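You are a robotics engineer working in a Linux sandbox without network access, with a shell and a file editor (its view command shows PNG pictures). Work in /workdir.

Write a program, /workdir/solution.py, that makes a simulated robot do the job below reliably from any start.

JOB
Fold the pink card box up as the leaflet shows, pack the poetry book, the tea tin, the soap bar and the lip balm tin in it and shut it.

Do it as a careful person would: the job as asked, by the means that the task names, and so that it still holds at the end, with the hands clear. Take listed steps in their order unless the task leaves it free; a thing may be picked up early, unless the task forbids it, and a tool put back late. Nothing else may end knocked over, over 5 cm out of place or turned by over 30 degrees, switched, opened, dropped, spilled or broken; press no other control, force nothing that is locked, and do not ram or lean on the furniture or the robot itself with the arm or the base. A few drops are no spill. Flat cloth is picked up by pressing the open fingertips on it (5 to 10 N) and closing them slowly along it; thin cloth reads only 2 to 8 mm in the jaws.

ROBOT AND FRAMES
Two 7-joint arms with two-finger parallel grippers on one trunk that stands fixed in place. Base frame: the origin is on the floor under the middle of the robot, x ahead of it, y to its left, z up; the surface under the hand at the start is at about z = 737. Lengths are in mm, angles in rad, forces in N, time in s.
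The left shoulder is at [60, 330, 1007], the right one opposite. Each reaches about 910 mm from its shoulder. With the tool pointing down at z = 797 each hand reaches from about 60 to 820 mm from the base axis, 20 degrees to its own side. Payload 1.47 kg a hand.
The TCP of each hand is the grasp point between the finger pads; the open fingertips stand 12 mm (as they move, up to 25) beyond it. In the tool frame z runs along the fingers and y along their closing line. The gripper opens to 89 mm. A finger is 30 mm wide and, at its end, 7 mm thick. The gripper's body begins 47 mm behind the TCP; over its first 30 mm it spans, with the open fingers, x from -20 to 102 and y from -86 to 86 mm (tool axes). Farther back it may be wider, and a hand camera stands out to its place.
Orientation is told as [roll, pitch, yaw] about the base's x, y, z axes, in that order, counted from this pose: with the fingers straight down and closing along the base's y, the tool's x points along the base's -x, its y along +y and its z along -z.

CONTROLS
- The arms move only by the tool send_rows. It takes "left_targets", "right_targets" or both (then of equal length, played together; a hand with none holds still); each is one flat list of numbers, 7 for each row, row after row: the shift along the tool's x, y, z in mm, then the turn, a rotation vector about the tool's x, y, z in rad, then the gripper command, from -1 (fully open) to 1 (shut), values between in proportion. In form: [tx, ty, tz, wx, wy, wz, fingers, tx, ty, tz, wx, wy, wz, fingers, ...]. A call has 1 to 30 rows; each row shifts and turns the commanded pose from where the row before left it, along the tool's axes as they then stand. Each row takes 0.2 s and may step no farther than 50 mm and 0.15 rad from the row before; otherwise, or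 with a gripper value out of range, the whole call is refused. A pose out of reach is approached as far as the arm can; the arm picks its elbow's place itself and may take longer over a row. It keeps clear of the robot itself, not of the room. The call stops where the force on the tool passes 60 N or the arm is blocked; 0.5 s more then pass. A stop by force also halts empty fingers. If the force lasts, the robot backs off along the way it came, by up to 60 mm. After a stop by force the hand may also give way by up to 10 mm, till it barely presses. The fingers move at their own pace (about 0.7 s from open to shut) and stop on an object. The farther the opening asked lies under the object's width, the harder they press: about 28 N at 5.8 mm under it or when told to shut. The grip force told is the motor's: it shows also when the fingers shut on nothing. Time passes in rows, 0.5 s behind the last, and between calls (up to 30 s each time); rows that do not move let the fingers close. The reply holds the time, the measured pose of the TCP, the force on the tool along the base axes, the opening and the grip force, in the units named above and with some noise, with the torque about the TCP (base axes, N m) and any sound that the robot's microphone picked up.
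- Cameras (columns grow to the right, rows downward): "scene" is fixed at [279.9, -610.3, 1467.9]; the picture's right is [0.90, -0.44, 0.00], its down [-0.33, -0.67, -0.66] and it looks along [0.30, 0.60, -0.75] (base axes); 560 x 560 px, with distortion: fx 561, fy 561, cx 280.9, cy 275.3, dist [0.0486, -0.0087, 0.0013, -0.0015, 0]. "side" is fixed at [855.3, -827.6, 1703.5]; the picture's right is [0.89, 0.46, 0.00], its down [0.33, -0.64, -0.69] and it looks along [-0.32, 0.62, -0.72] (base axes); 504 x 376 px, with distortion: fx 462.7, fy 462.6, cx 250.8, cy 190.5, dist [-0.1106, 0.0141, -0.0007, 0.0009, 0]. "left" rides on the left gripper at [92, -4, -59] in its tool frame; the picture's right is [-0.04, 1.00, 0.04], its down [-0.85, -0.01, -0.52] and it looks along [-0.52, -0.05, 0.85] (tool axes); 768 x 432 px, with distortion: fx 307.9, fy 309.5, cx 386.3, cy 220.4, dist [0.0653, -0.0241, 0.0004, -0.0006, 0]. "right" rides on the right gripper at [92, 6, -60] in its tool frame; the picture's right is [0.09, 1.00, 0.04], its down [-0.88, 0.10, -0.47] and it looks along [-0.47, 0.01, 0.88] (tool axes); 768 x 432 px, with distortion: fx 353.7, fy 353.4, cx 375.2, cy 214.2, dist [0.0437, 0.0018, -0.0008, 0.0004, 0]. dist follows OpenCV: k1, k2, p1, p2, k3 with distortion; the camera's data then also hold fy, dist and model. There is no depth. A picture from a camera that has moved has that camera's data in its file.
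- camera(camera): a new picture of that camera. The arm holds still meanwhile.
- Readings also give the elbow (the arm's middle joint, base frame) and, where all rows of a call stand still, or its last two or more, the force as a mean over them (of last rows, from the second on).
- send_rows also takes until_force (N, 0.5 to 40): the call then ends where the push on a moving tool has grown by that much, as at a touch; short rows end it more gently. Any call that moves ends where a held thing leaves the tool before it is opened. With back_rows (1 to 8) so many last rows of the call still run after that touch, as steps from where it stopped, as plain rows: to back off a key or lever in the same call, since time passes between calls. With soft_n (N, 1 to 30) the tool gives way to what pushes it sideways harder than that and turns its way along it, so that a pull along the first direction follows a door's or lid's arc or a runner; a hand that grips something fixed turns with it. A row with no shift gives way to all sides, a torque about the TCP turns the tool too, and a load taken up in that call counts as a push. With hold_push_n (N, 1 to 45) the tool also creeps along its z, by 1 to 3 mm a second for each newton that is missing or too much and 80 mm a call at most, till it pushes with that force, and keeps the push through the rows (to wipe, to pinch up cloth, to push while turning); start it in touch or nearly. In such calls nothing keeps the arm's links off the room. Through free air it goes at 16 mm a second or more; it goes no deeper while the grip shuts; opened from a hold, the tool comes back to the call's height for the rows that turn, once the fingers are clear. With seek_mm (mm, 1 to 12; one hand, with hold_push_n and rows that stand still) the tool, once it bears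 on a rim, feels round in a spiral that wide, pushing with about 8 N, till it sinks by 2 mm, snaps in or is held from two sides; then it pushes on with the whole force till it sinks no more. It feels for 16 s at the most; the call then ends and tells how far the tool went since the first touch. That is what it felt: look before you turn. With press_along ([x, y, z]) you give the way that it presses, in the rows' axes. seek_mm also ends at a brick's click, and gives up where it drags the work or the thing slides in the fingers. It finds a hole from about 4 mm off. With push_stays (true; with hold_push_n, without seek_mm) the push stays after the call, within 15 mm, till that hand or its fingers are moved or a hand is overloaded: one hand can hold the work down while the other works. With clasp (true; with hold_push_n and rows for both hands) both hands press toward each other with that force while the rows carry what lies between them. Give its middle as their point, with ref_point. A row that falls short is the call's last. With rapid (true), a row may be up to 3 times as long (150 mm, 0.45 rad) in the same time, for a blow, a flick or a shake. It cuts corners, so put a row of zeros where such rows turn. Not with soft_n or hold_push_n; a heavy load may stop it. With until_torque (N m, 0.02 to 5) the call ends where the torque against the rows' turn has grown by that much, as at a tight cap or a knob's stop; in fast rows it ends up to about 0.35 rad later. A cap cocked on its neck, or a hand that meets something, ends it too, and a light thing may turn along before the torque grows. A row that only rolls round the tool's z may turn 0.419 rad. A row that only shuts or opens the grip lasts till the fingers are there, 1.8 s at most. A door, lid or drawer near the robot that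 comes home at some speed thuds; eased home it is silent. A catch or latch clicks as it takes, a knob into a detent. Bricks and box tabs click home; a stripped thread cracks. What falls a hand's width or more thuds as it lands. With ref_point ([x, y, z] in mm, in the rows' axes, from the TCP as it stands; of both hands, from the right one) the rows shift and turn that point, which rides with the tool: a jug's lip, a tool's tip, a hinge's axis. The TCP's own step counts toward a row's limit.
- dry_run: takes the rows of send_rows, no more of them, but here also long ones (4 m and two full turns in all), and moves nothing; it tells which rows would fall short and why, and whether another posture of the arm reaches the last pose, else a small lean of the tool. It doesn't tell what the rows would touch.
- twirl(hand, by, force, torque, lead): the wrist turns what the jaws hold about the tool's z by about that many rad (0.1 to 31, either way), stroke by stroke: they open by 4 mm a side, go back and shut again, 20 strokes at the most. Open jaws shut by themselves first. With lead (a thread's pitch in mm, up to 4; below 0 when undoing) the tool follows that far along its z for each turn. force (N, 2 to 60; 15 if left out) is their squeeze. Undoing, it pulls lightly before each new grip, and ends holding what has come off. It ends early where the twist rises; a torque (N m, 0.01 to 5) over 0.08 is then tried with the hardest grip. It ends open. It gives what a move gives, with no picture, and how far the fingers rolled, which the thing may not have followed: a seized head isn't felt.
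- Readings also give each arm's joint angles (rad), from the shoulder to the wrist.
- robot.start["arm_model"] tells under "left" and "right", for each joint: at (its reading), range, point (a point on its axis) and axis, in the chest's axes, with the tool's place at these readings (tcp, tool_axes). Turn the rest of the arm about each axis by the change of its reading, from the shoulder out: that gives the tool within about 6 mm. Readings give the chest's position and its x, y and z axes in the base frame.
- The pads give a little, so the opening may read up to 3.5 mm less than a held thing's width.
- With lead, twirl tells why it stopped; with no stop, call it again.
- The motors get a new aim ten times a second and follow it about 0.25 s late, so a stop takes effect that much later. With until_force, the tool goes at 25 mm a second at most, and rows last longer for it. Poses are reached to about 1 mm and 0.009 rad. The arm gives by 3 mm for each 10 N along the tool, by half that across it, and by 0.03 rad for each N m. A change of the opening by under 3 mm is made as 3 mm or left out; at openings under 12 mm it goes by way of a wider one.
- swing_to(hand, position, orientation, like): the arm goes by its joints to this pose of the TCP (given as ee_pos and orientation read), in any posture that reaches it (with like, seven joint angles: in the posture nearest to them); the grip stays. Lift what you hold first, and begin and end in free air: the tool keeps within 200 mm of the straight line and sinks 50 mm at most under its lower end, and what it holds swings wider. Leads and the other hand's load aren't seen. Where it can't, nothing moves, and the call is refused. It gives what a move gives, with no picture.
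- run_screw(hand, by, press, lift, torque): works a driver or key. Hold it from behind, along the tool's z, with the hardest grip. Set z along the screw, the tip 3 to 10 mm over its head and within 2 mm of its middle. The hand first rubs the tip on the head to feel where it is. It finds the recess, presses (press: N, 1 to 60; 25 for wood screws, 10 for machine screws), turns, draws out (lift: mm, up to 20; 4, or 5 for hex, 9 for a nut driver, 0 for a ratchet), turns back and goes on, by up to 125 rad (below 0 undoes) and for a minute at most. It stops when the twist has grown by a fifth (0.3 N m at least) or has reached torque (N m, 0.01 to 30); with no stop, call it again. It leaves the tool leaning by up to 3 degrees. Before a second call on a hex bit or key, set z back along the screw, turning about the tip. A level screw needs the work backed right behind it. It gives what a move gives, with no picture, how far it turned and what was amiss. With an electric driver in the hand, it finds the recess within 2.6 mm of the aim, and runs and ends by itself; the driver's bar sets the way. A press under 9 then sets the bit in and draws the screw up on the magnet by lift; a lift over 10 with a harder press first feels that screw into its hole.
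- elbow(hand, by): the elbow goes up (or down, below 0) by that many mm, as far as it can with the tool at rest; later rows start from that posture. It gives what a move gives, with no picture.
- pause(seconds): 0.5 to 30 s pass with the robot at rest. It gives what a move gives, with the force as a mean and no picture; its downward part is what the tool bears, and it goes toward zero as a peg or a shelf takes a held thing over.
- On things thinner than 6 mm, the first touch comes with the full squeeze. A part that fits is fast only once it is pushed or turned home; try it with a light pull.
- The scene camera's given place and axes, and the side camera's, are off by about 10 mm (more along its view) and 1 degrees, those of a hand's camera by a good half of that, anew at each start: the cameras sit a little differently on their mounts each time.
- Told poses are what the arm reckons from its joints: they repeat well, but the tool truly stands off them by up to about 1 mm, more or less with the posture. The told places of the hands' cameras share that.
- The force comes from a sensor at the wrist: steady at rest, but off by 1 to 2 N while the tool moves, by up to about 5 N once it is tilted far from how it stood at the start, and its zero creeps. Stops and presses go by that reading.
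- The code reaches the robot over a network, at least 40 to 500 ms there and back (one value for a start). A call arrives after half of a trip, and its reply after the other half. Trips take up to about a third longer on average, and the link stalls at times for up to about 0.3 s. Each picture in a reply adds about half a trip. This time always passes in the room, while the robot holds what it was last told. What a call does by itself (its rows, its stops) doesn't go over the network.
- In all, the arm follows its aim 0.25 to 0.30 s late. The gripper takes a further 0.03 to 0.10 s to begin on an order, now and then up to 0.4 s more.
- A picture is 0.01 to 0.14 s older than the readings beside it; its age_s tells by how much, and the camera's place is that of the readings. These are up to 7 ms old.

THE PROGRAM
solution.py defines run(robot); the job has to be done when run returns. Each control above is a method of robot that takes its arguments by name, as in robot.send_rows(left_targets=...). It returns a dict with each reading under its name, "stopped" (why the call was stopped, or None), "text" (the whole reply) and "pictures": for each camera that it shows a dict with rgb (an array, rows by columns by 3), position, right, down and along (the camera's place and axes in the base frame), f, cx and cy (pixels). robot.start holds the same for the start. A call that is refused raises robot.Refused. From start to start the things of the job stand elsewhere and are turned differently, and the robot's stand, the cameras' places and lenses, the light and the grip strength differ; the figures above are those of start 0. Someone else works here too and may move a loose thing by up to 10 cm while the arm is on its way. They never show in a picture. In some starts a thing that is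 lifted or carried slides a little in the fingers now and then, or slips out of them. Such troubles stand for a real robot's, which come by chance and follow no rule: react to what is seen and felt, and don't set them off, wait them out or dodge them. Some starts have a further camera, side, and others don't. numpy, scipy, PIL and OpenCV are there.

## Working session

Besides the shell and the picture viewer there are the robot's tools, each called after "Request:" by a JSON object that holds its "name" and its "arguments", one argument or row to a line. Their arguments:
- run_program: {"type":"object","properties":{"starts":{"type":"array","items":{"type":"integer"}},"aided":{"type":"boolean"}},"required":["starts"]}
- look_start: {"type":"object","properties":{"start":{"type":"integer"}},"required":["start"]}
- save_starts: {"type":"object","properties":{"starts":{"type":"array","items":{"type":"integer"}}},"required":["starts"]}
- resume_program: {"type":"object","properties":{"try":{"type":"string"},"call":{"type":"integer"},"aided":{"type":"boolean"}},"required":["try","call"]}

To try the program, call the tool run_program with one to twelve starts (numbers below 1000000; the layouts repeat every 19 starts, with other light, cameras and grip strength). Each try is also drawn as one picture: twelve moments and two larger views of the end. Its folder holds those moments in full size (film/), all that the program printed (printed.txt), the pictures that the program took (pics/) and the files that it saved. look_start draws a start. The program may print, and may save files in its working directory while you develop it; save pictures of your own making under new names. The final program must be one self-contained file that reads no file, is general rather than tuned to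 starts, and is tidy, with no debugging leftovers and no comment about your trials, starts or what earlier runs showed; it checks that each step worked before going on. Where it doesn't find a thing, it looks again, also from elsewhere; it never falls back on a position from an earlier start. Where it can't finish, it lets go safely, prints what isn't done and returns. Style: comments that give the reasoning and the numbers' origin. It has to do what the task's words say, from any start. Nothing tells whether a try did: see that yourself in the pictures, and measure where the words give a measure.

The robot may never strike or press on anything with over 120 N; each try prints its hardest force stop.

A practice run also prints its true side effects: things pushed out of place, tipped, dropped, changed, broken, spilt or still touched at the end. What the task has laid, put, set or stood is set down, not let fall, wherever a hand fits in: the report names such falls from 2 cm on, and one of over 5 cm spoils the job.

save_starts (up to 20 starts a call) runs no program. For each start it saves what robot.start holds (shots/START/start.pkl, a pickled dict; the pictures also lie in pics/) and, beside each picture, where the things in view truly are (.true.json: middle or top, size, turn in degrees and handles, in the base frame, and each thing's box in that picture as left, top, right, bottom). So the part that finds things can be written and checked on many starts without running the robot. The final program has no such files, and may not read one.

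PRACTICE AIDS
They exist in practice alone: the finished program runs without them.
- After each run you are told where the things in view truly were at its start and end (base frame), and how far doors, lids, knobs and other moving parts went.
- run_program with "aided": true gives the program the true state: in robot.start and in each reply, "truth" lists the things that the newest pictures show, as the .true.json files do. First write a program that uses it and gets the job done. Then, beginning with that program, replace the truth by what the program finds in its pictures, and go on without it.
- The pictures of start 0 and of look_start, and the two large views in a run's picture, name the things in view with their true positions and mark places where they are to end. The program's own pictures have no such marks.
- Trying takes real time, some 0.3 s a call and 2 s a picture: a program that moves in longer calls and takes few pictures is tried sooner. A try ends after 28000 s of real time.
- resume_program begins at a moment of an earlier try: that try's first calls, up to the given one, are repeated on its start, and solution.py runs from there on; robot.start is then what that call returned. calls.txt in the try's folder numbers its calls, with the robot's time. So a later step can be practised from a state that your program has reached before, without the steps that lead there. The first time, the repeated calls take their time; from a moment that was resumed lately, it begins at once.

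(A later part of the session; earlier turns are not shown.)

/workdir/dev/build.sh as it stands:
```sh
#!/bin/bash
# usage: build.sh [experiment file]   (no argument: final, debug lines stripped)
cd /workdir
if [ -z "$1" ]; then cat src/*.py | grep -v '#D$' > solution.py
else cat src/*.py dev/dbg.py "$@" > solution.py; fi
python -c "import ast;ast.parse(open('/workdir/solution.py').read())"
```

```bash
cd /workdir && dev/build.sh dev/none.py && cat dev/dbg.py | head -150 && cat dev/sum.py
```

```text
import pickle
np.set_printoptions(precision=1,suppress=True,linewidth=200)
class Dbg:
    def __init__(s): s.f=open('log.txt','w'); s.n=0; s.T={}; s.all={}; s.t=0
    def log(s,*a): print(*a,file=s.f,flush=True)
    def note(s,r):
        s.T={t['name'].replace('pink card box ',''):t for t in r.get('truth',[])}; s.all.update(s.T); s.t=r.get('time',s.t)
    def wrap(s,robot):
        d=s
        class W:
            start=robot.start; Refused=robot.Refused
            def __getattr__(w,name):
                def f(**k):
                    r=getattr(robot,name)(**k); d.n+=1; d.note(r)
                    if name not in('camera','dry_run'):
                        ex=[l for l in r['text'].split('\n') if not l.startswith(('left_','right_','time','chest','left joints','right joints','stops so far'))]
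                        if ex and 'changed by as much' not in ex[0]: d.log(f'  [{d.n}] TEXT',' | '.join(ex)[:260])
                    return r
                return f
        s.note(robot.start); s.r=W(); return s.r
    def frame(s,z=None):
        t=s.all['pink card box']; a=t['yaw']
        if 'left side' in s.T and 'right side' in s.T:
            a=bearing(np.subtract(s.T['right side']['pivot'],s.T['left side']['pivot']))
        c=np.array(t['centre'][:2]); v=unit(a+90)
        if t['tilt']>10: c=c-v*54.2*(1-cosd(t['tilt']))
        return Frame([*c,z if z else t['foot_top_z'][0]],a)
    def show(s,job,tag,*hs):
        o=f'[{s.n}] {tag}'; b=job.box; A=job.arms
        for h in hs: o+=f" {h[0]} tip{b.local(A.tip(h))} F{A.force(h)@b.axes} w{A.reply[h+'_width']}"
        o+=' '+' '.join(f"{''.join(x[0] for x in n.split()).upper()}={t['now']:.0f}" for n,t in sorted(s.T.items()) if 'now' in t and abs(t['now'])>2.5 and abs(t['now']-getattr(s,'prev',{}).get(n,0))>1.5)
        s.prev={**getattr(s,'prev',{}),**{n:t['now'] for n,t in s.T.items() if 'now' in t and abs(t['now']-getattr(s,'prev',{}).get(n,0))>1.5}}
        if 'pink card box' in s.T:
            t=s.T['pink card box']; o+=f" box{b.local(t['centre'])} {t['yaw']:.0f} {t['tilt']}"
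        s.log(' '.join(o.split()))
    def elbow(s,A,h,aside):
        s.log(f"  [{s.n}] elbow {h} {(A.reply[h+'_elbow']-SHOULDER[h])[:2]@aside:.0f} z{A.reply[h+'_elbow'][2]:.0f} j{np.array(A.reply[h+'_joint angles'])} {s.t:.1f}")
    def state(s):
        s.log('STATE',' '.join(f"{''.join(x[0] for x in n.split()).upper()}={t['now']:.0f}" for n,t in sorted(s.all.items()) if 'now' in t))
    def pic(s,c,name=None):
        r=s.r.camera(camera=c)
        if name:
            pickle.dump(r,open(name+'.pkl','wb')); cv2.imwrite(name+'.png',r['pictures'][c]['rgb'][...,::-1])
        return r
    def keep(s,bench,views,**k):
        s.k=getattr(s,'k',0)+1
        pickle.dump(dict(pics=[v.picture for v in views],cams=[vars(v.camera) for v in views],box=vars(bench.box),bends=bench.bends,truth=dict(s.all),now=list(s.T),**k),open(f'v{s.k:02d}.pkl','wb')); return f'v{s.k:02d}'
    def seen(s,bench,views,share,box=None,bends=None):
        tag='seen' if box is None else 'POOR'; box=box or bench.box; bends=bench.bends if bends is None else bends
        o=f'[{s.n}] {tag} {s.keep(bench,views)} {share:.2f}'
        if 'pink card box' in s.all:
            t=s.frame(box.origin[2]); o+=f' err{t.local(box.origin)[:2]} {wrap(box.yaw-t.yaw):.1f}'
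            for n,a in bends.items():
                k={'flap':'lid flap','left wing':'left lid wing','right wing':'right lid wing'}.get(n,n); tilt=s.all['pink card box']['tilt']
                true=tilt if n=='tray' else s.all.get(k,{'now':999})['now']-(tilt if n=='back wall' else 0)
                if abs(a-true)>5: o+=f' {n}={a:.0f}/{true:.0f}'
        else:
            o+=f' {box.origin[:2]} {box.yaw:.1f} '+' '.join(f"{''.join(x[0] for x in n.split()).upper()}={a:.0f}" for n,a in bends.items() if abs(a-getattr(s,'pb',{}).get(n,0))>4); s.pb=bends
        s.log(' '.join(o.split()))
    def gift(s,bench,views,name,g,h=0):
        if isinstance(g,str): g=find_gift(views,name,bench.table.origin[2]+h)
        o=f'[{s.n}] gift {name} h{h} {s.keep(bench,views,name=name,h=h)} '
        if g: o+=f"{bench.box.local([*g.middle,0])[:2]} {wrap(g.yaw-bench.box.yaw-90,180):.0f} {g.size}"
        if name in s.all: t=s.all[name]; o+=f" true{bench.box.local(t['centre'])} {wrap(t['yaw']-bench.box.yaw,180):.0f} {t['size'][1::-1]} {t['tilt']}"
        s.log(' '.join(o.split()))
    def mark(s,bench,what):
        s.log(f'== [{s.n}] {s.t:.0f}s {what}')
        pickle.dump(dict(cams={h:vars(c) for h,c in bench.cameras.items()},box=vars(bench.box),bends=bench.bends,gifts={n:tuple(g) for n,g in bench.gifts.items()},top=np.packbits(bench.top),clutter=np.packbits(bench.clutter),pins={h:(tuple(p),f) for h,(p,f) in bench.pins.items()},aim={h:tuple(p) for h,p in bench.arms.aim.items()},model=bench.arms.model,what=what,taken=bench.taken,bias=bench.arms.bias,lead=getattr(s,'lead',None)),open(f'm{s.n}.pkl','wb'))
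dbg=Dbg()
dbg.model={'left': {'at': [1.59663, -0.67265, -1.14162, 2.12703, -0.61505, 1.37706, -2.45009], 'range': [[-3.05433, 3.05433], [-2.02458, 2.05949], [-3.05433, 3.05433], [-0.05236, 3.15905], [-3.05433, 3.05433], [-1.65806, 3.10669], [-3.05433, 3.05433]], 'point': [[60.0, 330.0, 0.0], [60.0, 330.0, 0.0], [64.7, 512.5, 229.2], [112.0, 494.2, 242.8], [408.9, 306.8, 238.8], [408.9, 306.8, 238.8], [467.5, 258.4, 141.8]], 'axis': [[0.0, 0.0, -1.0], [0.9997, -0.0257, 0.0], [-0.016, -0.6229, -0.7821], [0.4343, 0.7002, -0.5666], [-0.7564, 0.6251, 0.1928], [0.637, 0.7709, -0.0006], [0.0005, 0.0003, 1.0]], 'slides': [False, False, False, False, False, False, False], 'tcp': [467.4, 258.3, -8.0], 'tool_axes': [[-1.0, -0.001, 0.0005], [-0.001, 1.0, -0.0003], [-0.0005, -0.0003, -1.0]]}, 'right': {'at': [1.76592, -0.62797, -1.33204, 2.06787, -0.63338, 1.30551, -2.46371], 'range': [[-3.05433, 3.05433], [-2.02458, 2.05949], [-3.05433, 3.05433], [-0.05236, 3.15905], [-3.05433, 3.05433], [-1.65806, 3.10669], [-3.05433, 3.05433]], 'point': [[60.0, -330.0, 0.0], [60.0, -330.0, 0.0], [93.4, -498.9, 237.1], [141.5, -479.1, 244.4], [440.3, -297.1, 214.3], [440.3, -297.1, 214.3], [499.3, -249.5, 117.2]], 'axis': [[0.0, 0.0, 1.0], [-0.981, -0.1939, 0.0], [0.1139, -0.5763, 0.8092], [-0.3845, 0.7255, 0.5708], [0.7509, 0.6055, -0.2638], [-0.6278, 0.7784, 0.0], [-0.0013, -0.0011, -1.0]], 'slides': [False, False, False, False, False, False, False], 'tcp': [499.1, -249.6, -32.6], 'tool_axes': [[-1.0, -0.0007, 0.0013], [-0.0007, 1.0, -0.0011], [-0.0013, -0.0011, -1.0]]}}
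"""anomalies of the runs whose folder begins with the given prefixes"""
import sys,glob,re
for pre in sys.argv[1:]:
  for d in sorted(glob.glob(f'/workdir/runs/{pre}*')):
    print('#',d.split('/')[-1],open(d+'/printed.txt').read().strip()[-300:]); step=''; el=0; last=None
    for l in open(d+'/log.txt'):
        l=l.strip()
        if l.startswith('=='): step=l; continue
        if ' elbow ' in l and 'TEXT' not in l: el+=.5; continue
        m=re.search(r'seen v\d+ ([\d.]+)',l); lo=re.search(r'lowered (-?[\d.]+)',l)
        odd=any(k in l for k in('TROUBLE','WRONG','POOR','STOP','LOST','STATE','TWISTED','CREEP')) or ('TEXT' in l and 'click' not in l and 'grown by' not in l and not l.endswith('row 1')) or (m and float(m[1])<.8) or (lo and abs(float(lo[1]))>2.5) or ('fly miss' in l and max(map(float,re.findall(r'[\d.]+',l)))>4)
        if l.startswith('pick'):
            odd=odd or l.split()[1]==last; last=l.split()[1]
        if odd:
            if step: print(step); step=''
            print('  ',l.replace('; the commanded pose is now the measured one','').replace(' (the readings are from after the stop)','').replace('out of reach, approached as far as the arm can','OOR')[:170])
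    print('   elbows',el)
```

Request:
{"name": "run_program", "arguments": {
  "starts": [1084,1085,1086,1089,1091,1095,1097,1101],
  "aided": true
}}

```text
start 1084: the program ran to its end; ended at 1260 s after 511 calls; force stops 0; side effects: none; picture: runs/059_start1084/film.png
truly, at the start (base frame, mm): pink card box middle [471.0, -55.0, 742.0], turned 109.0 degrees; poetry book middle [381.0, 177.0, 748.0], turned -137.0 degrees; pink card box inside top [470.0, -55.0, 743.0], turned 109.0 degrees; tea tin middle [553.0, -366.0, 750.0], turned -37.0 degrees; soap bar middle [293.0, 94.0, 749.0], turned 171.0 degrees; lip balm tin middle [442.0, -281.0, 749.0], turned -56.0 degrees; pink card box left back ear middle [442.0, -200.0, 742.0], turned to 0.0 degrees (shut 90.0, open 0.0); pink card box left lid wing middle [369.0, -214.0, 742.0], turned to 0.0 degrees (shut 90.0, open 0.0); pink card box left side middle [513.0, -176.0, 742.0], turned to 0.0 degrees (shut 90.0, open 0.0); small bulb middle [417.0, -539.0, 765.0], turned -144.0 degrees; pink card box left front ear middle [586.0, -151.0, 742.0], turned to -0.0 degrees (shut 90.0, open 0.0); pink card box right side middle [430.0, 67.0, 742.0], turned to 0.0 degrees (shut 90.0, open 0.0); pink card box right back ear middle [359.0, 42.0, 742.0], turned to 0.0 degrees (shut 90.0, open 0.0); pink card box lid middle [333.0, -102.0, 742.0], turned to -0.0 degrees (shut 90.0, open 0.0); pink card box back wall middle [400.0, -79.0, 742.0], turned to -0.0 degrees (shut 90.0, open 0.0); pink card box lid flap middle [270.0, -123.0, 742.0], turned to 0.0 degrees (shut 90.0, open 0.0)
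truly, at the end (base frame, mm): pink card box middle [384.0, -46.0, 742.0], turned -93.0 degrees; poetry book middle [389.0, -65.0, 751.0], turned -93.0 degrees; pink card box inside top [386.0, -46.0, 743.0], turned -93.0 degrees; tea tin middle [390.0, -20.0, 753.0], turned 87.0 degrees; soap bar middle [390.0, 21.0, 752.0], turned 87.0 degrees; lip balm tin middle [384.0, -109.0, 752.0], turned 17.0 degrees; pink card box left lid wing middle [394.0, 55.0, 770.0], turned to 92.5 degrees (shut 90.0, open 0.0); pink card box right lid wing middle [384.0, -148.0, 770.0], turned to 90.9 degrees (shut 90.0, open 0.0); pink card box left side middle [390.0, 60.0, 763.0], turned to 90.7 degrees (shut 90.0, open 0.0); pink card box right side middle [379.0, -153.0, 763.0], turned to 90.2 degrees (shut 90.0, open 0.0); pink card box left back ear middle [439.0, 33.0, 763.0], turned to 89.4 degrees (shut 90.0, open 0.0); pink card box right back ear middle [431.0, -131.0, 763.0], turned to 89.3 degrees (shut 90.0, open 0.0); pink card box left front ear middle [337.0, 35.0, 763.0], turned to 89.6 degrees (shut 90.0, open 0.0); pink card box right front ear middle [330.0, -123.0, 763.0], turned to 89.5 degrees (shut 90.0, open 0.0); pink card box lid middle [392.0, -47.0, 785.0], turned to 92.8 degrees (shut 90.0, open 0.0); pink card box back wall middle [440.0, -49.0, 763.0], turned to 87.0 degrees (shut 90.0, open 0.0)
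truly, parts that move: pink card box left back ear turns from 90 (shut) to 0 (open) degrees: 0 at the start, -52 to 151.9 on the way, 89.4 at the end; pink card box left lid wing turns from 90 (shut) to 0 (open) degrees: 0 at the start, -0.1 to 157.6 on the way, 92.5 at the end; pink card box left side turns from 90 (shut) to 0 (open) degrees: 0 at the start, 0 to 152.5 on the way, 90.7 at the end; pink card box left front ear turns from 90 (shut) to 0 (open) degrees: -0 at the start, -52 to 155.4 on the way, 89.6 at the end; pink card box right side turns from 90 (shut) to 0 (open) degrees: 0 at the start, 0 to 151.7 on the way, 90.2 at the end; pink card box right back ear turns from 90 (shut) to 0 (open) degrees: 0 at the start, -49.2 to 151.1 on the way, 89.3 at the end; pink card box lid turns from 90 (shut) to 0 (open) degrees: -0 at the start, -0 to 92.8 on the way, 92.8 at the end; pink card box back wall turns from 90 (shut) to 0 (open) degrees: -0 at the start, -0 to 90.7 on the way, 87 at the end
The box is folded, packed and shut.

start 1085: the program ran to its end; ended at 1202 s after 524 calls; force stops 0; side effects: none; picture: runs/059_start1085/film.png
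truly, at the start (base frame, mm): pink card box middle [437.0, 129.0, 751.0], turned -78.0 degrees; poetry book middle [642.0, 313.0, 758.0], turned -55.0 degrees; pink card box inside top [439.0, 129.0, 753.0], turned -78.0 degrees; tea tin middle [487.0, 374.0, 759.0], turned -73.0 degrees; soap bar middle [357.0, -180.0, 759.0], turned -139.0 degrees; lip balm tin middle [524.0, -132.0, 758.0], turned -84.0 degrees; pink card box right side middle [464.0, 4.0, 751.0], turned to 0.0 degrees (shut 90.0, open 0.0); pink card box right back ear middle [537.0, 19.0, 751.0], turned to 0.0 degrees (shut 90.0, open 0.0); pink card box right front ear middle [387.0, -12.0, 751.0], turned to -0.0 degrees (shut 90.0, open 0.0); pink card box left side middle [411.0, 255.0, 751.0], turned to 0.0 degrees (shut 90.0, open 0.0); pink card box left front ear middle [335.0, 238.0, 751.0], turned to -0.0 degrees (shut 90.0, open 0.0); pink card box left back ear middle [484.0, 270.0, 751.0], turned to 0.0 degrees (shut 90.0, open 0.0); pink card box right lid wing middle [607.0, 45.0, 751.0], turned to 0.0 degrees (shut 90.0, open 0.0); pink card box front wall middle [363.0, 113.0, 751.0], turned to -0.0 degrees (shut 90.0, open 0.0); pink card box wall top middle [339.0, 108.0, 751.0], turned to -0.0 degrees (shut 90.0, open 0.0); pink card box back wall middle [511.0, 145.0, 751.0], turned to -0.0 degrees (shut 90.0, open 0.0)
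truly, at the end (base frame, mm): pink card box middle [406.0, 67.0, 751.0], turned -84.0 degrees; poetry book middle [413.0, 47.0, 761.0], turned 96.0 degrees; pink card box inside top [408.0, 68.0, 753.0], turned -84.0 degrees; tea tin middle [410.0, 90.0, 762.0], turned -84.0 degrees; soap bar middle [405.0, 133.0, 762.0], turned 96.0 degrees; lip balm tin middle [417.0, 3.0, 761.0], turned -3.0 degrees; pink card box left lid wing middle [400.0, 169.0, 779.0], turned to 92.4 degrees (shut 90.0, open 0.0); pink card box right lid wing middle [422.0, -33.0, 779.0], turned to 91.7 degrees (shut 90.0, open 0.0); pink card box left side middle [395.0, 173.0, 773.0], turned to 90.3 degrees (shut 90.0, open 0.0); pink card box right side middle [418.0, -38.0, 773.0], turned to 90.6 degrees (shut 90.0, open 0.0); pink card box left back ear middle [448.0, 154.0, 773.0], turned to 89.4 degrees (shut 90.0, open 0.0); pink card box right back ear middle [466.0, -8.0, 772.0], turned to 89.4 degrees (shut 90.0, open 0.0); pink card box left front ear middle [347.0, 141.0, 773.0], turned to 89.6 degrees (shut 90.0, open 0.0); pink card box right front ear middle [364.0, -17.0, 772.0], turned to 89.6 degrees (shut 90.0, open 0.0); pink card box lid middle [413.0, 68.0, 794.0], turned to 92.9 degrees (shut 90.0, open 0.0); pink card box back wall middle [461.0, 73.0, 773.0], turned to 87.0 degrees (shut 90.0, open 0.0)
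truly, parts that move: pink card box right side turns from 90 (shut) to 0 (open) degrees: 0 at the start, 0 to 152.6 on the way, 90.6 at the end; pink card box right back ear turns from 90 (shut) to 0 (open) degrees: 0 at the start, -52.1 to 152.9 on the way, 89.4 at the end; pink card box right front ear turns from 90 (shut) to 0 (open) degrees: -0 at the start, -52.1 to 152.9 on the way, 89.6 at the end; pink card box left side turns from 90 (shut) to 0 (open) degrees: 0 at the start, 0 to 152.9 on the way, 90.3 at the end; pink card box left front ear turns from 90 (shut) to 0 (open) degrees: -0 at the start, -53.4 to 154.4 on the way, 89.6 at the end; pink card box left back ear turns from 90 (shut) to 0 (open) degrees: 0 at the start, -53.3 to 152.8 on the way, 89.4 at the end; pink card box right lid wing turns from 90 (shut) to 0 (open) degrees: 0 at the start, 0 to 155.8 on the way, 91.7 at the end; pink card box front wall turns from 90 (shut) to 0 (open) degrees: -0 at the start, -0 to 90.7 on the way, 89.3 at the end
The box is folded, packed and shut.

start 1086: the program ran to its end; ended at 367 s after 189 calls; force stops 0; side effects: none; picture: runs/059_start1086/film.png
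truly, at the start (base frame, mm): pink card box middle [594.0, -76.0, 743.0], turned -86.0 degrees; poetry book middle [645.0, -257.0, 750.0], turned -92.0 degrees; pink card box inside top [596.0, -76.0, 745.0], turned -86.0 degrees; tea tin middle [439.0, 213.0, 751.0], turned 22.0 degrees; soap bar middle [557.0, -270.0, 751.0], turned -61.0 degrees; lip balm tin middle [581.0, 238.0, 751.0], turned 17.0 degrees; pink card box left front ear middle [507.0, 46.0, 743.0], turned to -0.0 degrees (shut 90.0, open 0.0); pink card box left side middle [585.0, 52.0, 743.0], turned to 0.0 degrees (shut 90.0, open 0.0); pink card box right front ear middle [525.0, -209.0, 743.0], turned to -0.0 degrees (shut 90.0, open 0.0); pink card box inner wall middle [469.0, -85.0, 743.0], turned to -0.0 degrees (shut 90.0, open 0.0); pink card box wall top middle [494.0, -83.0, 743.0], turned to -0.0 degrees (shut 90.0, open 0.0); pink card box front wall middle [518.0, -81.0, 743.0], turned to -0.0 degrees (shut 90.0, open 0.0); pink card box right side middle [603.0, -204.0, 743.0], turned to 0.0 degrees (shut 90.0, open 0.0); pink card box left back ear middle [660.0, 57.0, 743.0], turned to 0.0 degrees (shut 90.0, open 0.0); pink card box right back ear middle [678.0, -198.0, 743.0], turned to 0.0 degrees (shut 90.0, open 0.0); pink card box back wall middle [670.0, -70.0, 743.0], turned to -0.0 degrees (shut 90.0, open 0.0)
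truly, at the end (base frame, mm): pink card box middle [482.0, -43.0, 743.0], turned -98.0 degrees; poetry book middle [647.0, -282.0, 750.0], turned -92.0 degrees; pink card box inside top [484.0, -44.0, 745.0], turned -98.0 degrees; tea tin middle [439.0, 213.0, 751.0], turned 22.0 degrees; soap bar middle [552.0, -291.0, 751.0], turned -61.0 degrees; lip balm tin middle [581.0, 238.0, 751.0], turned 17.0 degrees; pink card box left back ear middle [574.0, 73.0, 743.0], turned to -0.0 degrees (shut 90.0, open 0.0); pink card box right back ear middle [539.0, -180.0, 743.0], turned to -0.0 degrees (shut 90.0, open 0.0); pink card box right lid wing middle [614.0, -180.0, 743.0], turned to -0.0 degrees (shut 90.0, open 0.0); pink card box left lid wing middle [645.0, 53.0, 743.0], turned to 0.0 degrees (shut 90.0, open 0.0); pink card box left side middle [499.0, 84.0, 743.0], turned to -0.0 degrees (shut 90.0, open 0.0); pink card box right side middle [465.0, -171.0, 743.0], turned to -0.0 degrees (shut 90.0, open 0.0); pink card box back wall middle [557.0, -54.0, 743.0], turned to -0.0 degrees (shut 90.0, open 0.0); pink card box lid middle [627.0, -63.0, 743.0], turned to 0.0 degrees (shut 90.0, open 0.0); pink card box left front ear middle [422.0, 94.0, 743.0], turned to 0.0 degrees (shut 90.0, open 0.0); pink card box right front ear middle [388.0, -160.0, 743.0], turned to 0.0 degrees (shut 90.0, open 0.0)
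truly, parts that move: pink card box left front ear turns from 90 (shut) to 0 (open) degrees: -0 at the start, -0 to -0 on the way, 0 at the end; pink card box left side turns from 90 (shut) to 0 (open) degrees: 0 at the start, -0.1 to 0 on the way, -0 at the end; pink card box right front ear turns from 90 (shut) to 0 (open) degrees: -0 at the start, -0 to -0 on the way, 0 at the end; pink card box inner wall turns from 90 (shut) to 0 (open) degrees: -0 at the start, -0 to -0 on the way, 0 at the end; pink card box wall top turns from 90 (shut) to 0 (open) degrees: -0 at the start, -0 to -0 on the way, 0 at the end; pink card box front wall turns from 90 (shut) to 0 (open) degrees: -0 at the start, -0 to -0 on the way, -0 at the end; pink card box right side turns from 90 (shut) to 0 (open) degrees: 0 at the start, 0 to 0 on the way, -0 at the end; pink card box left back ear turns from 90 (shut) to 0 (open) degrees: 0 at the start, 0 to 0.1 on the way, -0 at the end
Gave up, as the blank does not slide to where it can be folded. Not done: fold the right side up, fold the left side up, fold the left ears in, fold the right ears in, fold the front wall up, roll the inner wall in, fold the back wall up, fold the left wing, fold the right wing, fold the flap, set the box on its floor, pack the soap bar, pack the tea tin, pack the poetry book, pack the lip balm tin, shut the lid

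start 1089: the program ran to its end; ended at 1082 s after 484 calls; force stops 0; side effects: none; picture: runs/059_start1089/film.png
truly, at the start (base frame, mm): pink card box middle [529.0, -1.0, 733.0], turned 101.0 degrees; poetry book middle [481.0, -230.0, 740.0], turned -77.0 degrees; pink card box inside top [527.0, -1.0, 734.0], turned 101.0 degrees; tea tin middle [648.0, 235.0, 741.0], turned -51.0 degrees; soap bar middle [513.0, 287.0, 741.0], turned -55.0 degrees; lip balm tin middle [572.0, -203.0, 740.0], turned -77.0 degrees; pink card box left lid wing middle [405.0, -144.0, 733.0], turned to 0.0 degrees (shut 90.0, open 0.0); pink card box left back ear middle [479.0, -141.0, 733.0], turned to 0.0 degrees (shut 90.0, open 0.0); pink card box left side middle [553.0, -127.0, 733.0], turned to 0.0 degrees (shut 90.0, open 0.0); pink card box lid middle [385.0, -29.0, 733.0], turned to -0.0 degrees (shut 90.0, open 0.0); pink card box back wall middle [454.0, -15.0, 733.0], turned to -0.0 degrees (shut 90.0, open 0.0); pink card box right back ear middle [431.0, 111.0, 733.0], turned to 0.0 degrees (shut 90.0, open 0.0); pink card box lid flap middle [320.0, -41.0, 733.0], turned to 0.0 degrees (shut 90.0, open 0.0); pink card box right side middle [505.0, 125.0, 733.0], turned to 0.0 degrees (shut 90.0, open 0.0); pink card box right lid wing middle [361.0, 86.0, 733.0], turned to 0.0 degrees (shut 90.0, open 0.0); pink card box left front ear middle [630.0, -112.0, 733.0], turned to -0.0 degrees (shut 90.0, open 0.0)
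truly, at the end (base frame, mm): pink card box middle [406.0, 32.0, 733.0], turned -90.0 degrees; poetry book middle [414.0, 8.0, 743.0], turned -89.0 degrees; pink card box inside top [408.0, 32.0, 734.0], turned -90.0 degrees; tea tin middle [415.0, 55.0, 744.0], turned -89.0 degrees; soap bar middle [410.0, 100.0, 744.0], turned 91.0 degrees; lip balm tin middle [409.0, -38.0, 743.0], turned 7.0 degrees; pink card box right lid wing middle [412.0, -69.0, 761.0], turned to 92.9 degrees (shut 90.0, open 0.0); pink card box left lid wing middle [410.0, 133.0, 761.0], turned to 92.7 degrees (shut 90.0, open 0.0); pink card box right side middle [407.0, -74.0, 755.0], turned to 90.3 degrees (shut 90.0, open 0.0); pink card box left side middle [405.0, 138.0, 755.0], turned to 90.2 degrees (shut 90.0, open 0.0); pink card box right back ear middle [458.0, -50.0, 754.0], turned to 89.4 degrees (shut 90.0, open 0.0); pink card box left back ear middle [456.0, 114.0, 754.0], turned to 89.3 degrees (shut 90.0, open 0.0); pink card box right front ear middle [356.0, -48.0, 754.0], turned to 89.5 degrees (shut 90.0, open 0.0); pink card box left front ear middle [354.0, 111.0, 754.0], turned to 89.5 degrees (shut 90.0, open 0.0); pink card box lid middle [413.0, 32.0, 776.0], turned to 93.0 degrees (shut 90.0, open 0.0); pink card box back wall middle [461.0, 32.0, 755.0], turned to 87.0 degrees (shut 90.0, open 0.0)
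truly, parts that move: pink card box left lid wing turns from 90 (shut) to 0 (open) degrees: 0 at the start, 0 to 157.3 on the way, 92.7 at the end; pink card box left back ear turns from 90 (shut) to 0 (open) degrees: 0 at the start, -47.8 to 152.6 on the way, 89.3 at the end; pink card box left side turns from 90 (shut) to 0 (open) degrees: 0 at the start, 0 to 151.4 on the way, 90.2 at the end; pink card box lid turns from 90 (shut) to 0 (open) degrees: -0 at the start, -0 to 93 on the way, 93 at the end; pink card box back wall turns from 90 (shut) to 0 (open) degrees: -0 at the start, -0.1 to 90.6 on the way, 87 at the end; pink card box right back ear turns from 90 (shut) to 0 (open) degrees: 0 at the start, -47.8 to 149.6 on the way, 89.4 at the end; pink card box lid flap turns from 90 (shut) to 0 (open) degrees: 0 at the start, 0 to 112.6 on the way, 86.4 at the end; pink card box right side turns from 90 (shut) to 0 (open) degrees: 0 at the start, 0 to 151.4 on the way, 90.3 at the end
The box is folded, packed and shut.

start 1091: the program ran to its end; ended at 1168 s after 547 calls; force stops 0; side effects: none; picture: runs/059_start1091/film.png
truly, at the start (base frame, mm): pink card box middle [544.0, -5.0, 741.0], turned -43.0 degrees; poetry book middle [354.0, 166.0, 749.0], turned -162.0 degrees; pink card box inside top [545.0, -3.0, 743.0], turned -43.0 degrees; tea tin middle [757.0, -145.0, 749.0], turned -76.0 degrees; soap bar middle [622.0, -219.0, 748.0], turned -66.0 degrees; lip balm tin middle [450.0, 206.0, 749.0], turned -107.0 degrees; pink card box inner wall middle [460.0, -97.0, 741.0], turned to -0.0 degrees (shut 90.0, open 0.0); pink card box left back ear middle [501.0, 137.0, 741.0], turned to 0.0 degrees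 (shut 90.0, open 0.0); pink card box wall top middle [476.0, -79.0, 741.0], turned to -0.0 degrees (shut 90.0, open 0.0); pink card box left side middle [450.0, 82.0, 741.0], turned to 0.0 degrees (shut 90.0, open 0.0); pink card box front wall middle [493.0, -60.0, 741.0], turned to -0.0 degrees (shut 90.0, open 0.0); pink card box left lid wing middle [558.0, 184.0, 741.0], turned to 0.0 degrees (shut 90.0, open 0.0); pink card box right front ear middle [586.0, -148.0, 741.0], turned to -0.0 degrees (shut 90.0, open 0.0); pink card box left front ear middle [397.0, 25.0, 741.0], turned to -0.0 degrees (shut 90.0, open 0.0); pink card box back wall middle [596.0, 51.0, 741.0], turned to -0.0 degrees (shut 90.0, open 0.0); pink card box right side middle [639.0, -91.0, 741.0], turned to 0.0 degrees (shut 90.0, open 0.0)
truly, at the end (base frame, mm): pink card box middle [417.0, 46.0, 741.0], turned -86.0 degrees; poetry book middle [423.0, 27.0, 752.0], turned 94.0 degrees; pink card box inside top [418.0, 46.0, 743.0], turned -86.0 degrees; tea tin middle [422.0, 72.0, 752.0], turned -85.0 degrees; soap bar middle [415.0, 114.0, 751.0], turned 95.0 degrees; lip balm tin middle [423.0, -20.0, 752.0], turned 94.0 degrees; pink card box left lid wing middle [414.0, 148.0, 769.0], turned to 91.6 degrees (shut 90.0, open 0.0); pink card box right lid wing middle [429.0, -55.0, 769.0], turned to 92.2 degrees (shut 90.0, open 0.0); pink card box left side middle [409.0, 152.0, 763.0], turned to 90.2 degrees (shut 90.0, open 0.0); pink card box right side middle [424.0, -60.0, 763.0], turned to 90.2 degrees (shut 90.0, open 0.0); pink card box left back ear middle [462.0, 132.0, 762.0], turned to 89.3 degrees (shut 90.0, open 0.0); pink card box right back ear middle [473.0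, -32.0, 762.0], turned to 89.3 degrees (shut 90.0, open 0.0); pink card box right front ear middle [372.0, -37.0, 762.0], turned to 89.5 degrees (shut 90.0, open 0.0); pink card box left front ear middle [360.0, 122.0, 763.0], turned to 89.5 degrees (shut 90.0, open 0.0); pink card box lid middle [424.0, 47.0, 784.0], turned to 92.9 degrees (shut 90.0, open 0.0); pink card box back wall middle [472.0, 50.0, 763.0], turned to 87.0 degrees (shut 90.0, open 0.0)
truly, parts that move: pink card box inner wall turns from 90 (shut) to 0 (open) degrees: -0 at the start, -0 to 108.6 on the way, 86.4 at the end; pink card box left back ear turns from 90 (shut) to 0 (open) degrees: 0 at the start, -50.4 to 154.1 on the way, 89.3 at the end; pink card box wall top turns from 90 (shut) to 0 (open) degrees: -0 at the start, -0 to 98.6 on the way, 92.6 at the end; pink card box left side turns from 90 (shut) to 0 (open) degrees: 0 at the start, 0 to 152.2 on the way, 90.2 at the end; pink card box front wall turns from 90 (shut) to 0 (open) degrees: -0 at the start, -0 to 90.7 on the way, 89.3 at the end; pink card box left lid wing turns from 90 (shut) to 0 (open) degrees: 0 at the start, 0 to 156 on the way, 91.6 at the end; pink card box right front ear turns from 90 (shut) to 0 (open) degrees: -0 at the start, -46.2 to 152.3 on the way, 89.5 at the end; pink card box left front ear turns from 90 (shut) to 0 (open) degrees: -0 at the start, -50.4 to 154.7 on the way, 89.5 at the end
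The box is folded, packed and shut.

start 1095: the program ran to its end; ended at 1120 s after 476 calls; force stops 0; side effects: none; picture: runs/059_start1095/film.png
truly, at the start (base frame, mm): pink card box middle [559.0, 35.0, 736.0], turned -40.0 degrees; poetry book middle [379.0, 172.0, 742.0], turned 151.0 degrees; pink card box inside top [560.0, 37.0, 737.0], turned -40.0 degrees; tea tin middle [723.0, -121.0, 744.0], turned -178.0 degrees; soap bar middle [447.0, 230.0, 744.0], turned 116.0 degrees; lip balm tin middle [809.0, -106.0, 743.0], turned -137.0 degrees; pink card box inner wall middle [478.0, -60.0, 736.0], turned to -0.0 degrees (shut 90.0, open 0.0); pink card box wall top middle [494.0, -42.0, 736.0], turned to -0.0 degrees (shut 90.0, open 0.0); pink card box right front ear middle [606.0, -107.0, 736.0], turned to -0.0 degrees (shut 90.0, open 0.0); pink card box left back ear middle [509.0, 175.0, 736.0], turned to 0.0 degrees (shut 90.0, open 0.0); pink card box front wall middle [510.0, -23.0, 736.0], turned to -0.0 degrees (shut 90.0, open 0.0); pink card box left lid wing middle [565.0, 225.0, 736.0], turned to 0.0 degrees (shut 90.0, open 0.0); pink card box left side middle [461.0, 118.0, 736.0], turned to 0.0 degrees (shut 90.0, open 0.0); pink card box left front ear middle [411.0, 58.0, 736.0], turned to -0.0 degrees (shut 90.0, open 0.0); pink card box right side middle [657.0, -47.0, 736.0], turned to 0.0 degrees (shut 90.0, open 0.0); pink card box back wall middle [607.0, 93.0, 736.0], turned to -0.0 degrees (shut 90.0, open 0.0)
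truly, at the end (base frame, mm): pink card box middle [435.0, 77.0, 736.0], turned -85.0 degrees; poetry book middle [441.0, 58.0, 745.0], turned 95.0 degrees; pink card box inside top [437.0, 77.0, 737.0], turned -85.0 degrees; tea tin middle [441.0, 101.0, 747.0], turned -85.0 degrees; soap bar middle [432.0, 144.0, 747.0], turned -85.0 degrees; lip balm tin middle [445.0, 12.0, 746.0], turned -59.0 degrees; pink card box right lid wing middle [449.0, -24.0, 764.0], turned to 91.5 degrees (shut 90.0, open 0.0); pink card box left lid wing middle [431.0, 179.0, 764.0], turned to 92.2 degrees (shut 90.0, open 0.0); pink card box right side middle [444.0, -29.0, 757.0], turned to 90.7 degrees (shut 90.0, open 0.0); pink card box left side middle [426.0, 183.0, 757.0], turned to 90.1 degrees (shut 90.0, open 0.0); pink card box right back ear middle [493.0, 0.0, 757.0], turned to 89.4 degrees (shut 90.0, open 0.0); pink card box left back ear middle [478.0, 163.0, 757.0], turned to 89.3 degrees (shut 90.0, open 0.0); pink card box right front ear middle [391.0, -6.0, 757.0], turned to 89.6 degrees (shut 90.0, open 0.0); pink card box left front ear middle [377.0, 152.0, 757.0], turned to 89.5 degrees (shut 90.0, open 0.0); pink card box lid middle [442.0, 78.0, 779.0], turned to 92.9 degrees (shut 90.0, open 0.0); pink card box back wall middle [490.0, 82.0, 757.0], turned to 87.0 degrees (shut 90.0, open 0.0)
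truly, parts that move: pink card box inner wall turns from 90 (shut) to 0 (open) degrees: -0 at the start, -0 to 108.5 on the way, 84.2 at the end; pink card box wall top turns from 90 (shut) to 0 (open) degrees: -0 at the start, -0 to 99.2 on the way, 94.8 at the end; pink card box right front ear turns from 90 (shut) to 0 (open) degrees: -0 at the start, -49.5 to 151.9 on the way, 89.6 at the end; pink card box left back ear turns from 90 (shut) to 0 (open) degrees: 0 at the start, -45.7 to 154.6 on the way, 89.3 at the end; pink card box front wall turns from 90 (shut) to 0 (open) degrees: -0 at the start, -0 to 90.7 on the way, 89.4 at the end; pink card box left lid wing turns from 90 (shut) to 0 (open) degrees: 0 at the start, 0 to 156.2 on the way, 92.2 at the end; pink card box left side turns from 90 (shut) to 0 (open) degrees: 0 at the start, 0 to 150.9 on the way, 90.1 at the end; pink card box left front ear turns from 90 (shut) to 0 (open) degrees: -0 at the start, -45.8 to 154.2 on the way, 89.5 at the end
The box is folded, packed and shut.

start 1097: the program ran to its end; ended at 907 s after 429 calls; force stops 0; side effects: none; picture: runs/059_start1097/film.png
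truly, at the start (base frame, mm): pink card box middle [434.0, 17.0, 733.0], turned -95.0 degrees; poetry book middle [488.0, -271.0, 740.0], turned -93.0 degrees; pink card box inside top [435.0, 17.0, 735.0], turned -95.0 degrees; tea tin middle [659.0, 208.0, 740.0], turned 95.0 degrees; soap bar middle [429.0, 266.0, 740.0], turned -145.0 degrees; lip balm tin middle [322.0, -209.0, 740.0], turned -20.0 degrees; pink card box left side middle [445.0, 145.0, 733.0], turned to 0.0 degrees (shut 90.0, open 0.0); pink card box left front ear middle [368.0, 152.0, 733.0], turned to -0.0 degrees (shut 90.0, open 0.0); pink card box left back ear middle [520.0, 138.0, 733.0], turned to 0.0 degrees (shut 90.0, open 0.0); pink card box right side middle [422.0, -110.0, 733.0], turned to 0.0 degrees (shut 90.0, open 0.0); pink card box right back ear middle [497.0, -117.0, 733.0], turned to 0.0 degrees (shut 90.0, open 0.0); pink card box right front ear middle [345.0, -103.0, 733.0], turned to -0.0 degrees (shut 90.0, open 0.0); pink card box front wall middle [358.0, 24.0, 733.0], turned to -0.0 degrees (shut 90.0, open 0.0); pink card box left lid wing middle [592.0, 121.0, 733.0], turned to 0.0 degrees (shut 90.0, open 0.0); pink card box wall top middle [334.0, 27.0, 733.0], turned to -0.0 degrees (shut 90.0, open 0.0); pink card box back wall middle [509.0, 11.0, 733.0], turned to -0.0 degrees (shut 90.0, open 0.0)
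truly, at the end (base frame, mm): pink card box middle [407.0, 31.0, 733.0], turned -90.0 degrees; poetry book middle [414.0, 9.0, 743.0], turned -89.0 degrees; pink card box inside top [408.0, 31.0, 735.0], turned -90.0 degrees; tea tin middle [411.0, 56.0, 743.0], turned 91.0 degrees; soap bar middle [407.0, 100.0, 743.0], turned 91.0 degrees; lip balm tin middle [410.0, -36.0, 743.0], turned 40.0 degrees; pink card box right lid wing middle [412.0, -70.0, 761.0], turned to 92.9 degrees (shut 90.0, open 0.0); pink card box left lid wing middle [411.0, 132.0, 761.0], turned to 92.8 degrees (shut 90.0, open 0.0); pink card box right side middle [407.0, -76.0, 755.0], turned to 89.5 degrees (shut 90.0, open 0.0); pink card box left side middle [406.0, 137.0, 755.0], turned to 90.0 degrees (shut 90.0, open 0.0); pink card box right back ear middle [458.0, -51.0, 755.0], turned to 89.3 degrees (shut 90.0, open 0.0); pink card box left back ear middle [457.0, 113.0, 755.0], turned to 89.3 degrees (shut 90.0, open 0.0); pink card box right front ear middle [356.0, -49.0, 755.0], turned to 89.5 degrees (shut 90.0, open 0.0); pink card box left front ear middle [355.0, 110.0, 755.0], turned to 89.5 degrees (shut 90.0, open 0.0); pink card box lid middle [414.0, 31.0, 776.0], turned to 92.9 degrees (shut 90.0, open 0.0); pink card box back wall middle [462.0, 31.0, 755.0], turned to 87.0 degrees (shut 90.0, open 0.0)
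truly, parts that move: pink card box left side turns from 90 (shut) to 0 (open) degrees: 0 at the start, 0 to 153.7 on the way, 90 at the end; pink card box left front ear turns from 90 (shut) to 0 (open) degrees: -0 at the start, -55.8 to 154.1 on the way, 89.5 at the end; pink card box left back ear turns from 90 (shut) to 0 (open) degrees: 0 at the start, -55.8 to 152.6 on the way, 89.3 at the end; pink card box right side turns from 90 (shut) to 0 (open) degrees: 0 at the start, 0 to 150.6 on the way, 89.5 at the end; pink card box right back ear turns from 90 (shut) to 0 (open) degrees: 0 at the start, -44.9 to 150.9 on the way, 89.3 at the end; pink card box right front ear turns from 90 (shut) to 0 (open) degrees: -0 at the start, -45 to 154.2 on the way, 89.5 at the end; pink card box front wall turns from 90 (shut) to 0 (open) degrees: -0 at the start, -0 to 90.7 on the way, 89.3 at the end; pink card box left lid wing turns from 90 (shut) to 0 (open) degrees: 0 at the start, 0 to 157.6 on the way, 92.8 at the end
The box is folded, packed and shut.

start 1101: the program ran to its end; ended at 1144 s after 503 calls; force stops 0; side effects: none; picture: runs/059_start1101/film.png
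truly, at the start (base frame, mm): pink card box middle [474.0, 68.0, 749.0], turned 156.0 degrees; poetry book middle [353.0, 274.0, 757.0], turned -130.0 degrees; pink card box inside top [473.0, 66.0, 750.0], turned 156.0 degrees; tea tin middle [607.0, -157.0, 757.0], turned -115.0 degrees; soap bar middle [435.0, -212.0, 756.0], turned 70.0 degrees; lip balm tin middle [340.0, 378.0, 756.0], turned -46.0 degrees; pink card box lid flap middle [387.0, -126.0, 749.0], turned to 0.0 degrees (shut 90.0, open 0.0); pink card box right front ear middle [389.0, 191.0, 749.0], turned to -0.0 degrees (shut 90.0, open 0.0); pink card box lid middle [414.0, -66.0, 749.0], turned to -0.0 degrees (shut 90.0, open 0.0); pink card box right lid wing middle [306.0, -20.0, 749.0], turned to 0.0 degrees (shut 90.0, open 0.0); pink card box right side middle [357.0, 120.0, 749.0], turned to 0.0 degrees (shut 90.0, open 0.0); pink card box back wall middle [443.0, -1.0, 749.0], turned to -0.0 degrees (shut 90.0, open 0.0); pink card box inner wall middle [525.0, 182.0, 749.0], turned to -0.0 degrees (shut 90.0, open 0.0); pink card box wall top middle [515.0, 160.0, 749.0], turned to -0.0 degrees (shut 90.0, open 0.0); pink card box left lid wing middle [520.0, -116.0, 749.0], turned to 0.0 degrees (shut 90.0, open 0.0); pink card box front wall middle [505.0, 137.0, 749.0], turned to -0.0 degrees (shut 90.0, open 0.0)
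truly, at the end (base frame, mm): pink card box middle [376.0, 81.0, 749.0], turned -84.0 degrees; poetry book middle [383.0, 62.0, 760.0], turned 96.0 degrees; pink card box inside top [378.0, 82.0, 750.0], turned -84.0 degrees; tea tin middle [379.0, 106.0, 760.0], turned -84.0 degrees; soap bar middle [375.0, 149.0, 759.0], turned -84.0 degrees; lip balm tin middle [386.0, 17.0, 759.0], turned -160.0 degrees; pink card box right lid wing middle [391.0, -19.0, 777.0], turned to 92.1 degrees (shut 90.0, open 0.0); pink card box left lid wing middle [370.0, 183.0, 777.0], turned to 93.0 degrees (shut 90.0, open 0.0); pink card box right side middle [387.0, -24.0, 771.0], turned to 90.3 degrees (shut 90.0, open 0.0); pink card box left side middle [365.0, 187.0, 771.0], turned to 90.3 degrees (shut 90.0, open 0.0); pink card box left back ear middle [418.0, 168.0, 770.0], turned to 89.3 degrees (shut 90.0, open 0.0); pink card box right back ear middle [436.0, 5.0, 770.0], turned to 89.4 degrees (shut 90.0, open 0.0); pink card box right front ear middle [334.0, -3.0, 770.0], turned to 89.5 degrees (shut 90.0, open 0.0); pink card box left front ear middle [317.0, 155.0, 770.0], turned to 89.5 degrees (shut 90.0, open 0.0); pink card box lid middle [383.0, 82.0, 793.0], turned to 92.1 degrees (shut 90.0, open 0.0); pink card box back wall middle [431.0, 87.0, 771.0], turned to 87.0 degrees (shut 90.0, open 0.0)
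truly, parts that move: pink card box lid flap turns from 90 (shut) to 0 (open) degrees: 0 at the start, 0 to 124.4 on the way, 87.1 at the end; pink card box right front ear turns from 90 (shut) to 0 (open) degrees: -0 at the start, -47.3 to 152.7 on the way, 89.5 at the end; pink card box lid turns from 90 (shut) to 0 (open) degrees: -0 at the start, -0 to 92.1 on the way, 92.1 at the end; pink card box right lid wing turns from 90 (shut) to 0 (open) degrees: 0 at the start, 0 to 156.3 on the way, 92.1 at the end; pink card box right side turns from 90 (shut) to 0 (open) degrees: 0 at the start, 0 to 151.3 on the way, 90.3 at the end; pink card box back wall turns from 90 (shut) to 0 (open) degrees: -0 at the start, -0 to 90.8 on the way, 87 at the end; pink card box inner wall turns from 90 (shut) to 0 (open) degrees: -0 at the start, -1.7 to 108.3 on the way, 85.3 at the end; pink card box wall top turns from 90 (shut) to 0 (open) degrees: -0 at the start, -0 to 98.7 on the way, 93.7 at the end
The box is folded, packed and shut.
```

```bash
cd /workdir && python dev/sum.py 059 | cut -c1-200 | head -120
```

```text
# 059_start1084 The box is folded, packed and shut.
   TWISTED left [2.89, 0.525, -2.433, 2.541, 0.389, 1.054, 1.115]
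   TWISTED now left [0.084, -0.534, 0.012, 2.231, -0.002, 1.443, 0.087]
== [441] 1085s shut the lid
   TROUBLE the card is not where the hand presses
   WRONG ['lid']
   TROUBLE the card is not where the hand presses
   STATE BW=87 FW=89 IW=86 LBE=89 LFE=90 LLW=92 LS=91 L=93 LF=87 RBE=89 RFE=90 RLW=91 RS=90 WT=93
   elbows 6.0
# 059_start1085 The box is folded, packed and shut.
== [191] 426s fold the front wall up
   TROUBLE a panel does not come up from the table
   WRONG ['front wall', 'wall top']
   TROUBLE a panel does not come up from the table
   WRONG ['front wall', 'wall top']
== [493] 1120s shut the lid
   STATE BW=87 FW=89 IW=85 LBE=89 LFE=90 LLW=92 LS=90 L=93 LF=86 RBE=89 RFE=90 RLW=92 RS=91 WT=94
   elbows 2.0
# 059_start1086 e up, fold the left ears in, fold the right ears in, fold the front wall up, roll the inner wall in, fold the back wall up, fold the left wing, fold the right wing, fold the flap, set 
   STATE BW=-0 FW=-0 IW=0 LBE=-0 LFE=0 LLW=0 LS=-0 L=0 LF=-0 RBE=-0 RFE=0 RLW=-0 RS=-0 WT=0
   elbows 1.0
# 059_start1089 The box is folded, packed and shut.
   TWISTED left [2.854, 0.613, -2.494, 2.639, 0.415, 1.056, 1.241]
   TWISTED now left [0.089, -0.534, -0.002, 2.229, 0.005, 1.443, 0.084]
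== [125] 251s fold the left side up
   [130] POOR v15 0.66 err[-0.8 0.6] -0.1
== [220] 480s fold the front wall up
   [226] TEXT stopped in row 3 (left hand): the held thing left the tool
== [268] 582s fold the back wall up
   TWISTED left [-1.82, 0.337, 2.211, 2.274, -0.3, 1.094, 2.15]
   TWISTED now left [0.079, -0.541, 0.009, 2.236, 0.007, 1.438, 0.086]
== [310] 691s fold the left wing
   [330] seen v37 0.76 err[0.4 1.2] 0.1
== [449] 994s shut the lid
   STATE BW=87 FW=89 IW=84 LBE=89 LFE=90 LLW=93 LS=90 L=93 LF=86 RBE=89 RFE=90 RLW=93 RS=90 WT=95
   elbows 3.0
# 059_start1091 The box is folded, packed and shut.
   TWISTED right [3.026, 0.531, -2.306, 2.501, 0.442, 1.061, -1.229]
   TWISTED now right [0.091, -0.531, 0.002, 2.222, 0.002, 1.452, 0.091]
== [390] 849s pack the tea tin
   pick tea tin right 104 0 [ 723. -159.]
   pick tea tin right 104 0 [ 725.  -159.3]
   pick tea tin right 15 20 [ 794.6 -110. ]
   pick tea tin right 105 0 [ 717. -138.]
== [510] 1083s shut the lid
   STATE BW=87 FW=89 IW=86 LBE=89 LFE=90 LLW=92 LS=90 L=93 LF=86 RBE=89 RFE=90 RLW=92 RS=90 WT=93
   elbows 6.0
# 059_start1095 The box is folded, packed and shut.
== [400] 941s pack the lip balm tin
   pick lip balm tin right 376 0 [ 717.8 -127.7]
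== [442] 1030s shut the lid
   STATE BW=87 FW=89 IW=84 LBE=89 LFE=90 LLW=92 LS=90 L=93 LF=86 RBE=89 RFE=90 RLW=92 RS=91 WT=95
   elbows 5.0
# 059_start1097 The box is folded, packed and shut.
== [208] 432s fold the back wall up
   TWISTED left [-1.766, 0.321, 2.166, 2.253, -0.304, 1.093, 2.142]
   TWISTED now left [0.079, -0.536, 0.01, 2.232, 0.003, 1.442, 0.093]
== [392] 821s shut the lid
   STATE BW=87 FW=89 IW=86 LBE=89 LFE=90 LLW=93 LS=90 L=93 LF=86 RBE=89 RFE=90 RLW=93 RS=90 WT=93
   elbows 3.0
# 059_start1101 The box is folded, packed and shut.
== [109] 224s fold the left side up
   [114] POOR v14 0.64 err[-0.1 0.2] 0.3
== [211] 478s fold the front wall up
   [217] TEXT stopped in row 3 (left hand): the held thing left the tool
   WRONG ['front wall']
   [232] TEXT stopped in row 4 (left hand): the held thing left the tool
== [470] 1058s shut the lid
   STATE BW=87 FW=89 IW=85 LBE=89 LFE=90 LLW=93 LS=90 L=92 LF=87 RBE=89 RFE=90 RLW=92 RS=90 WT=94
   elbows 2.0
```

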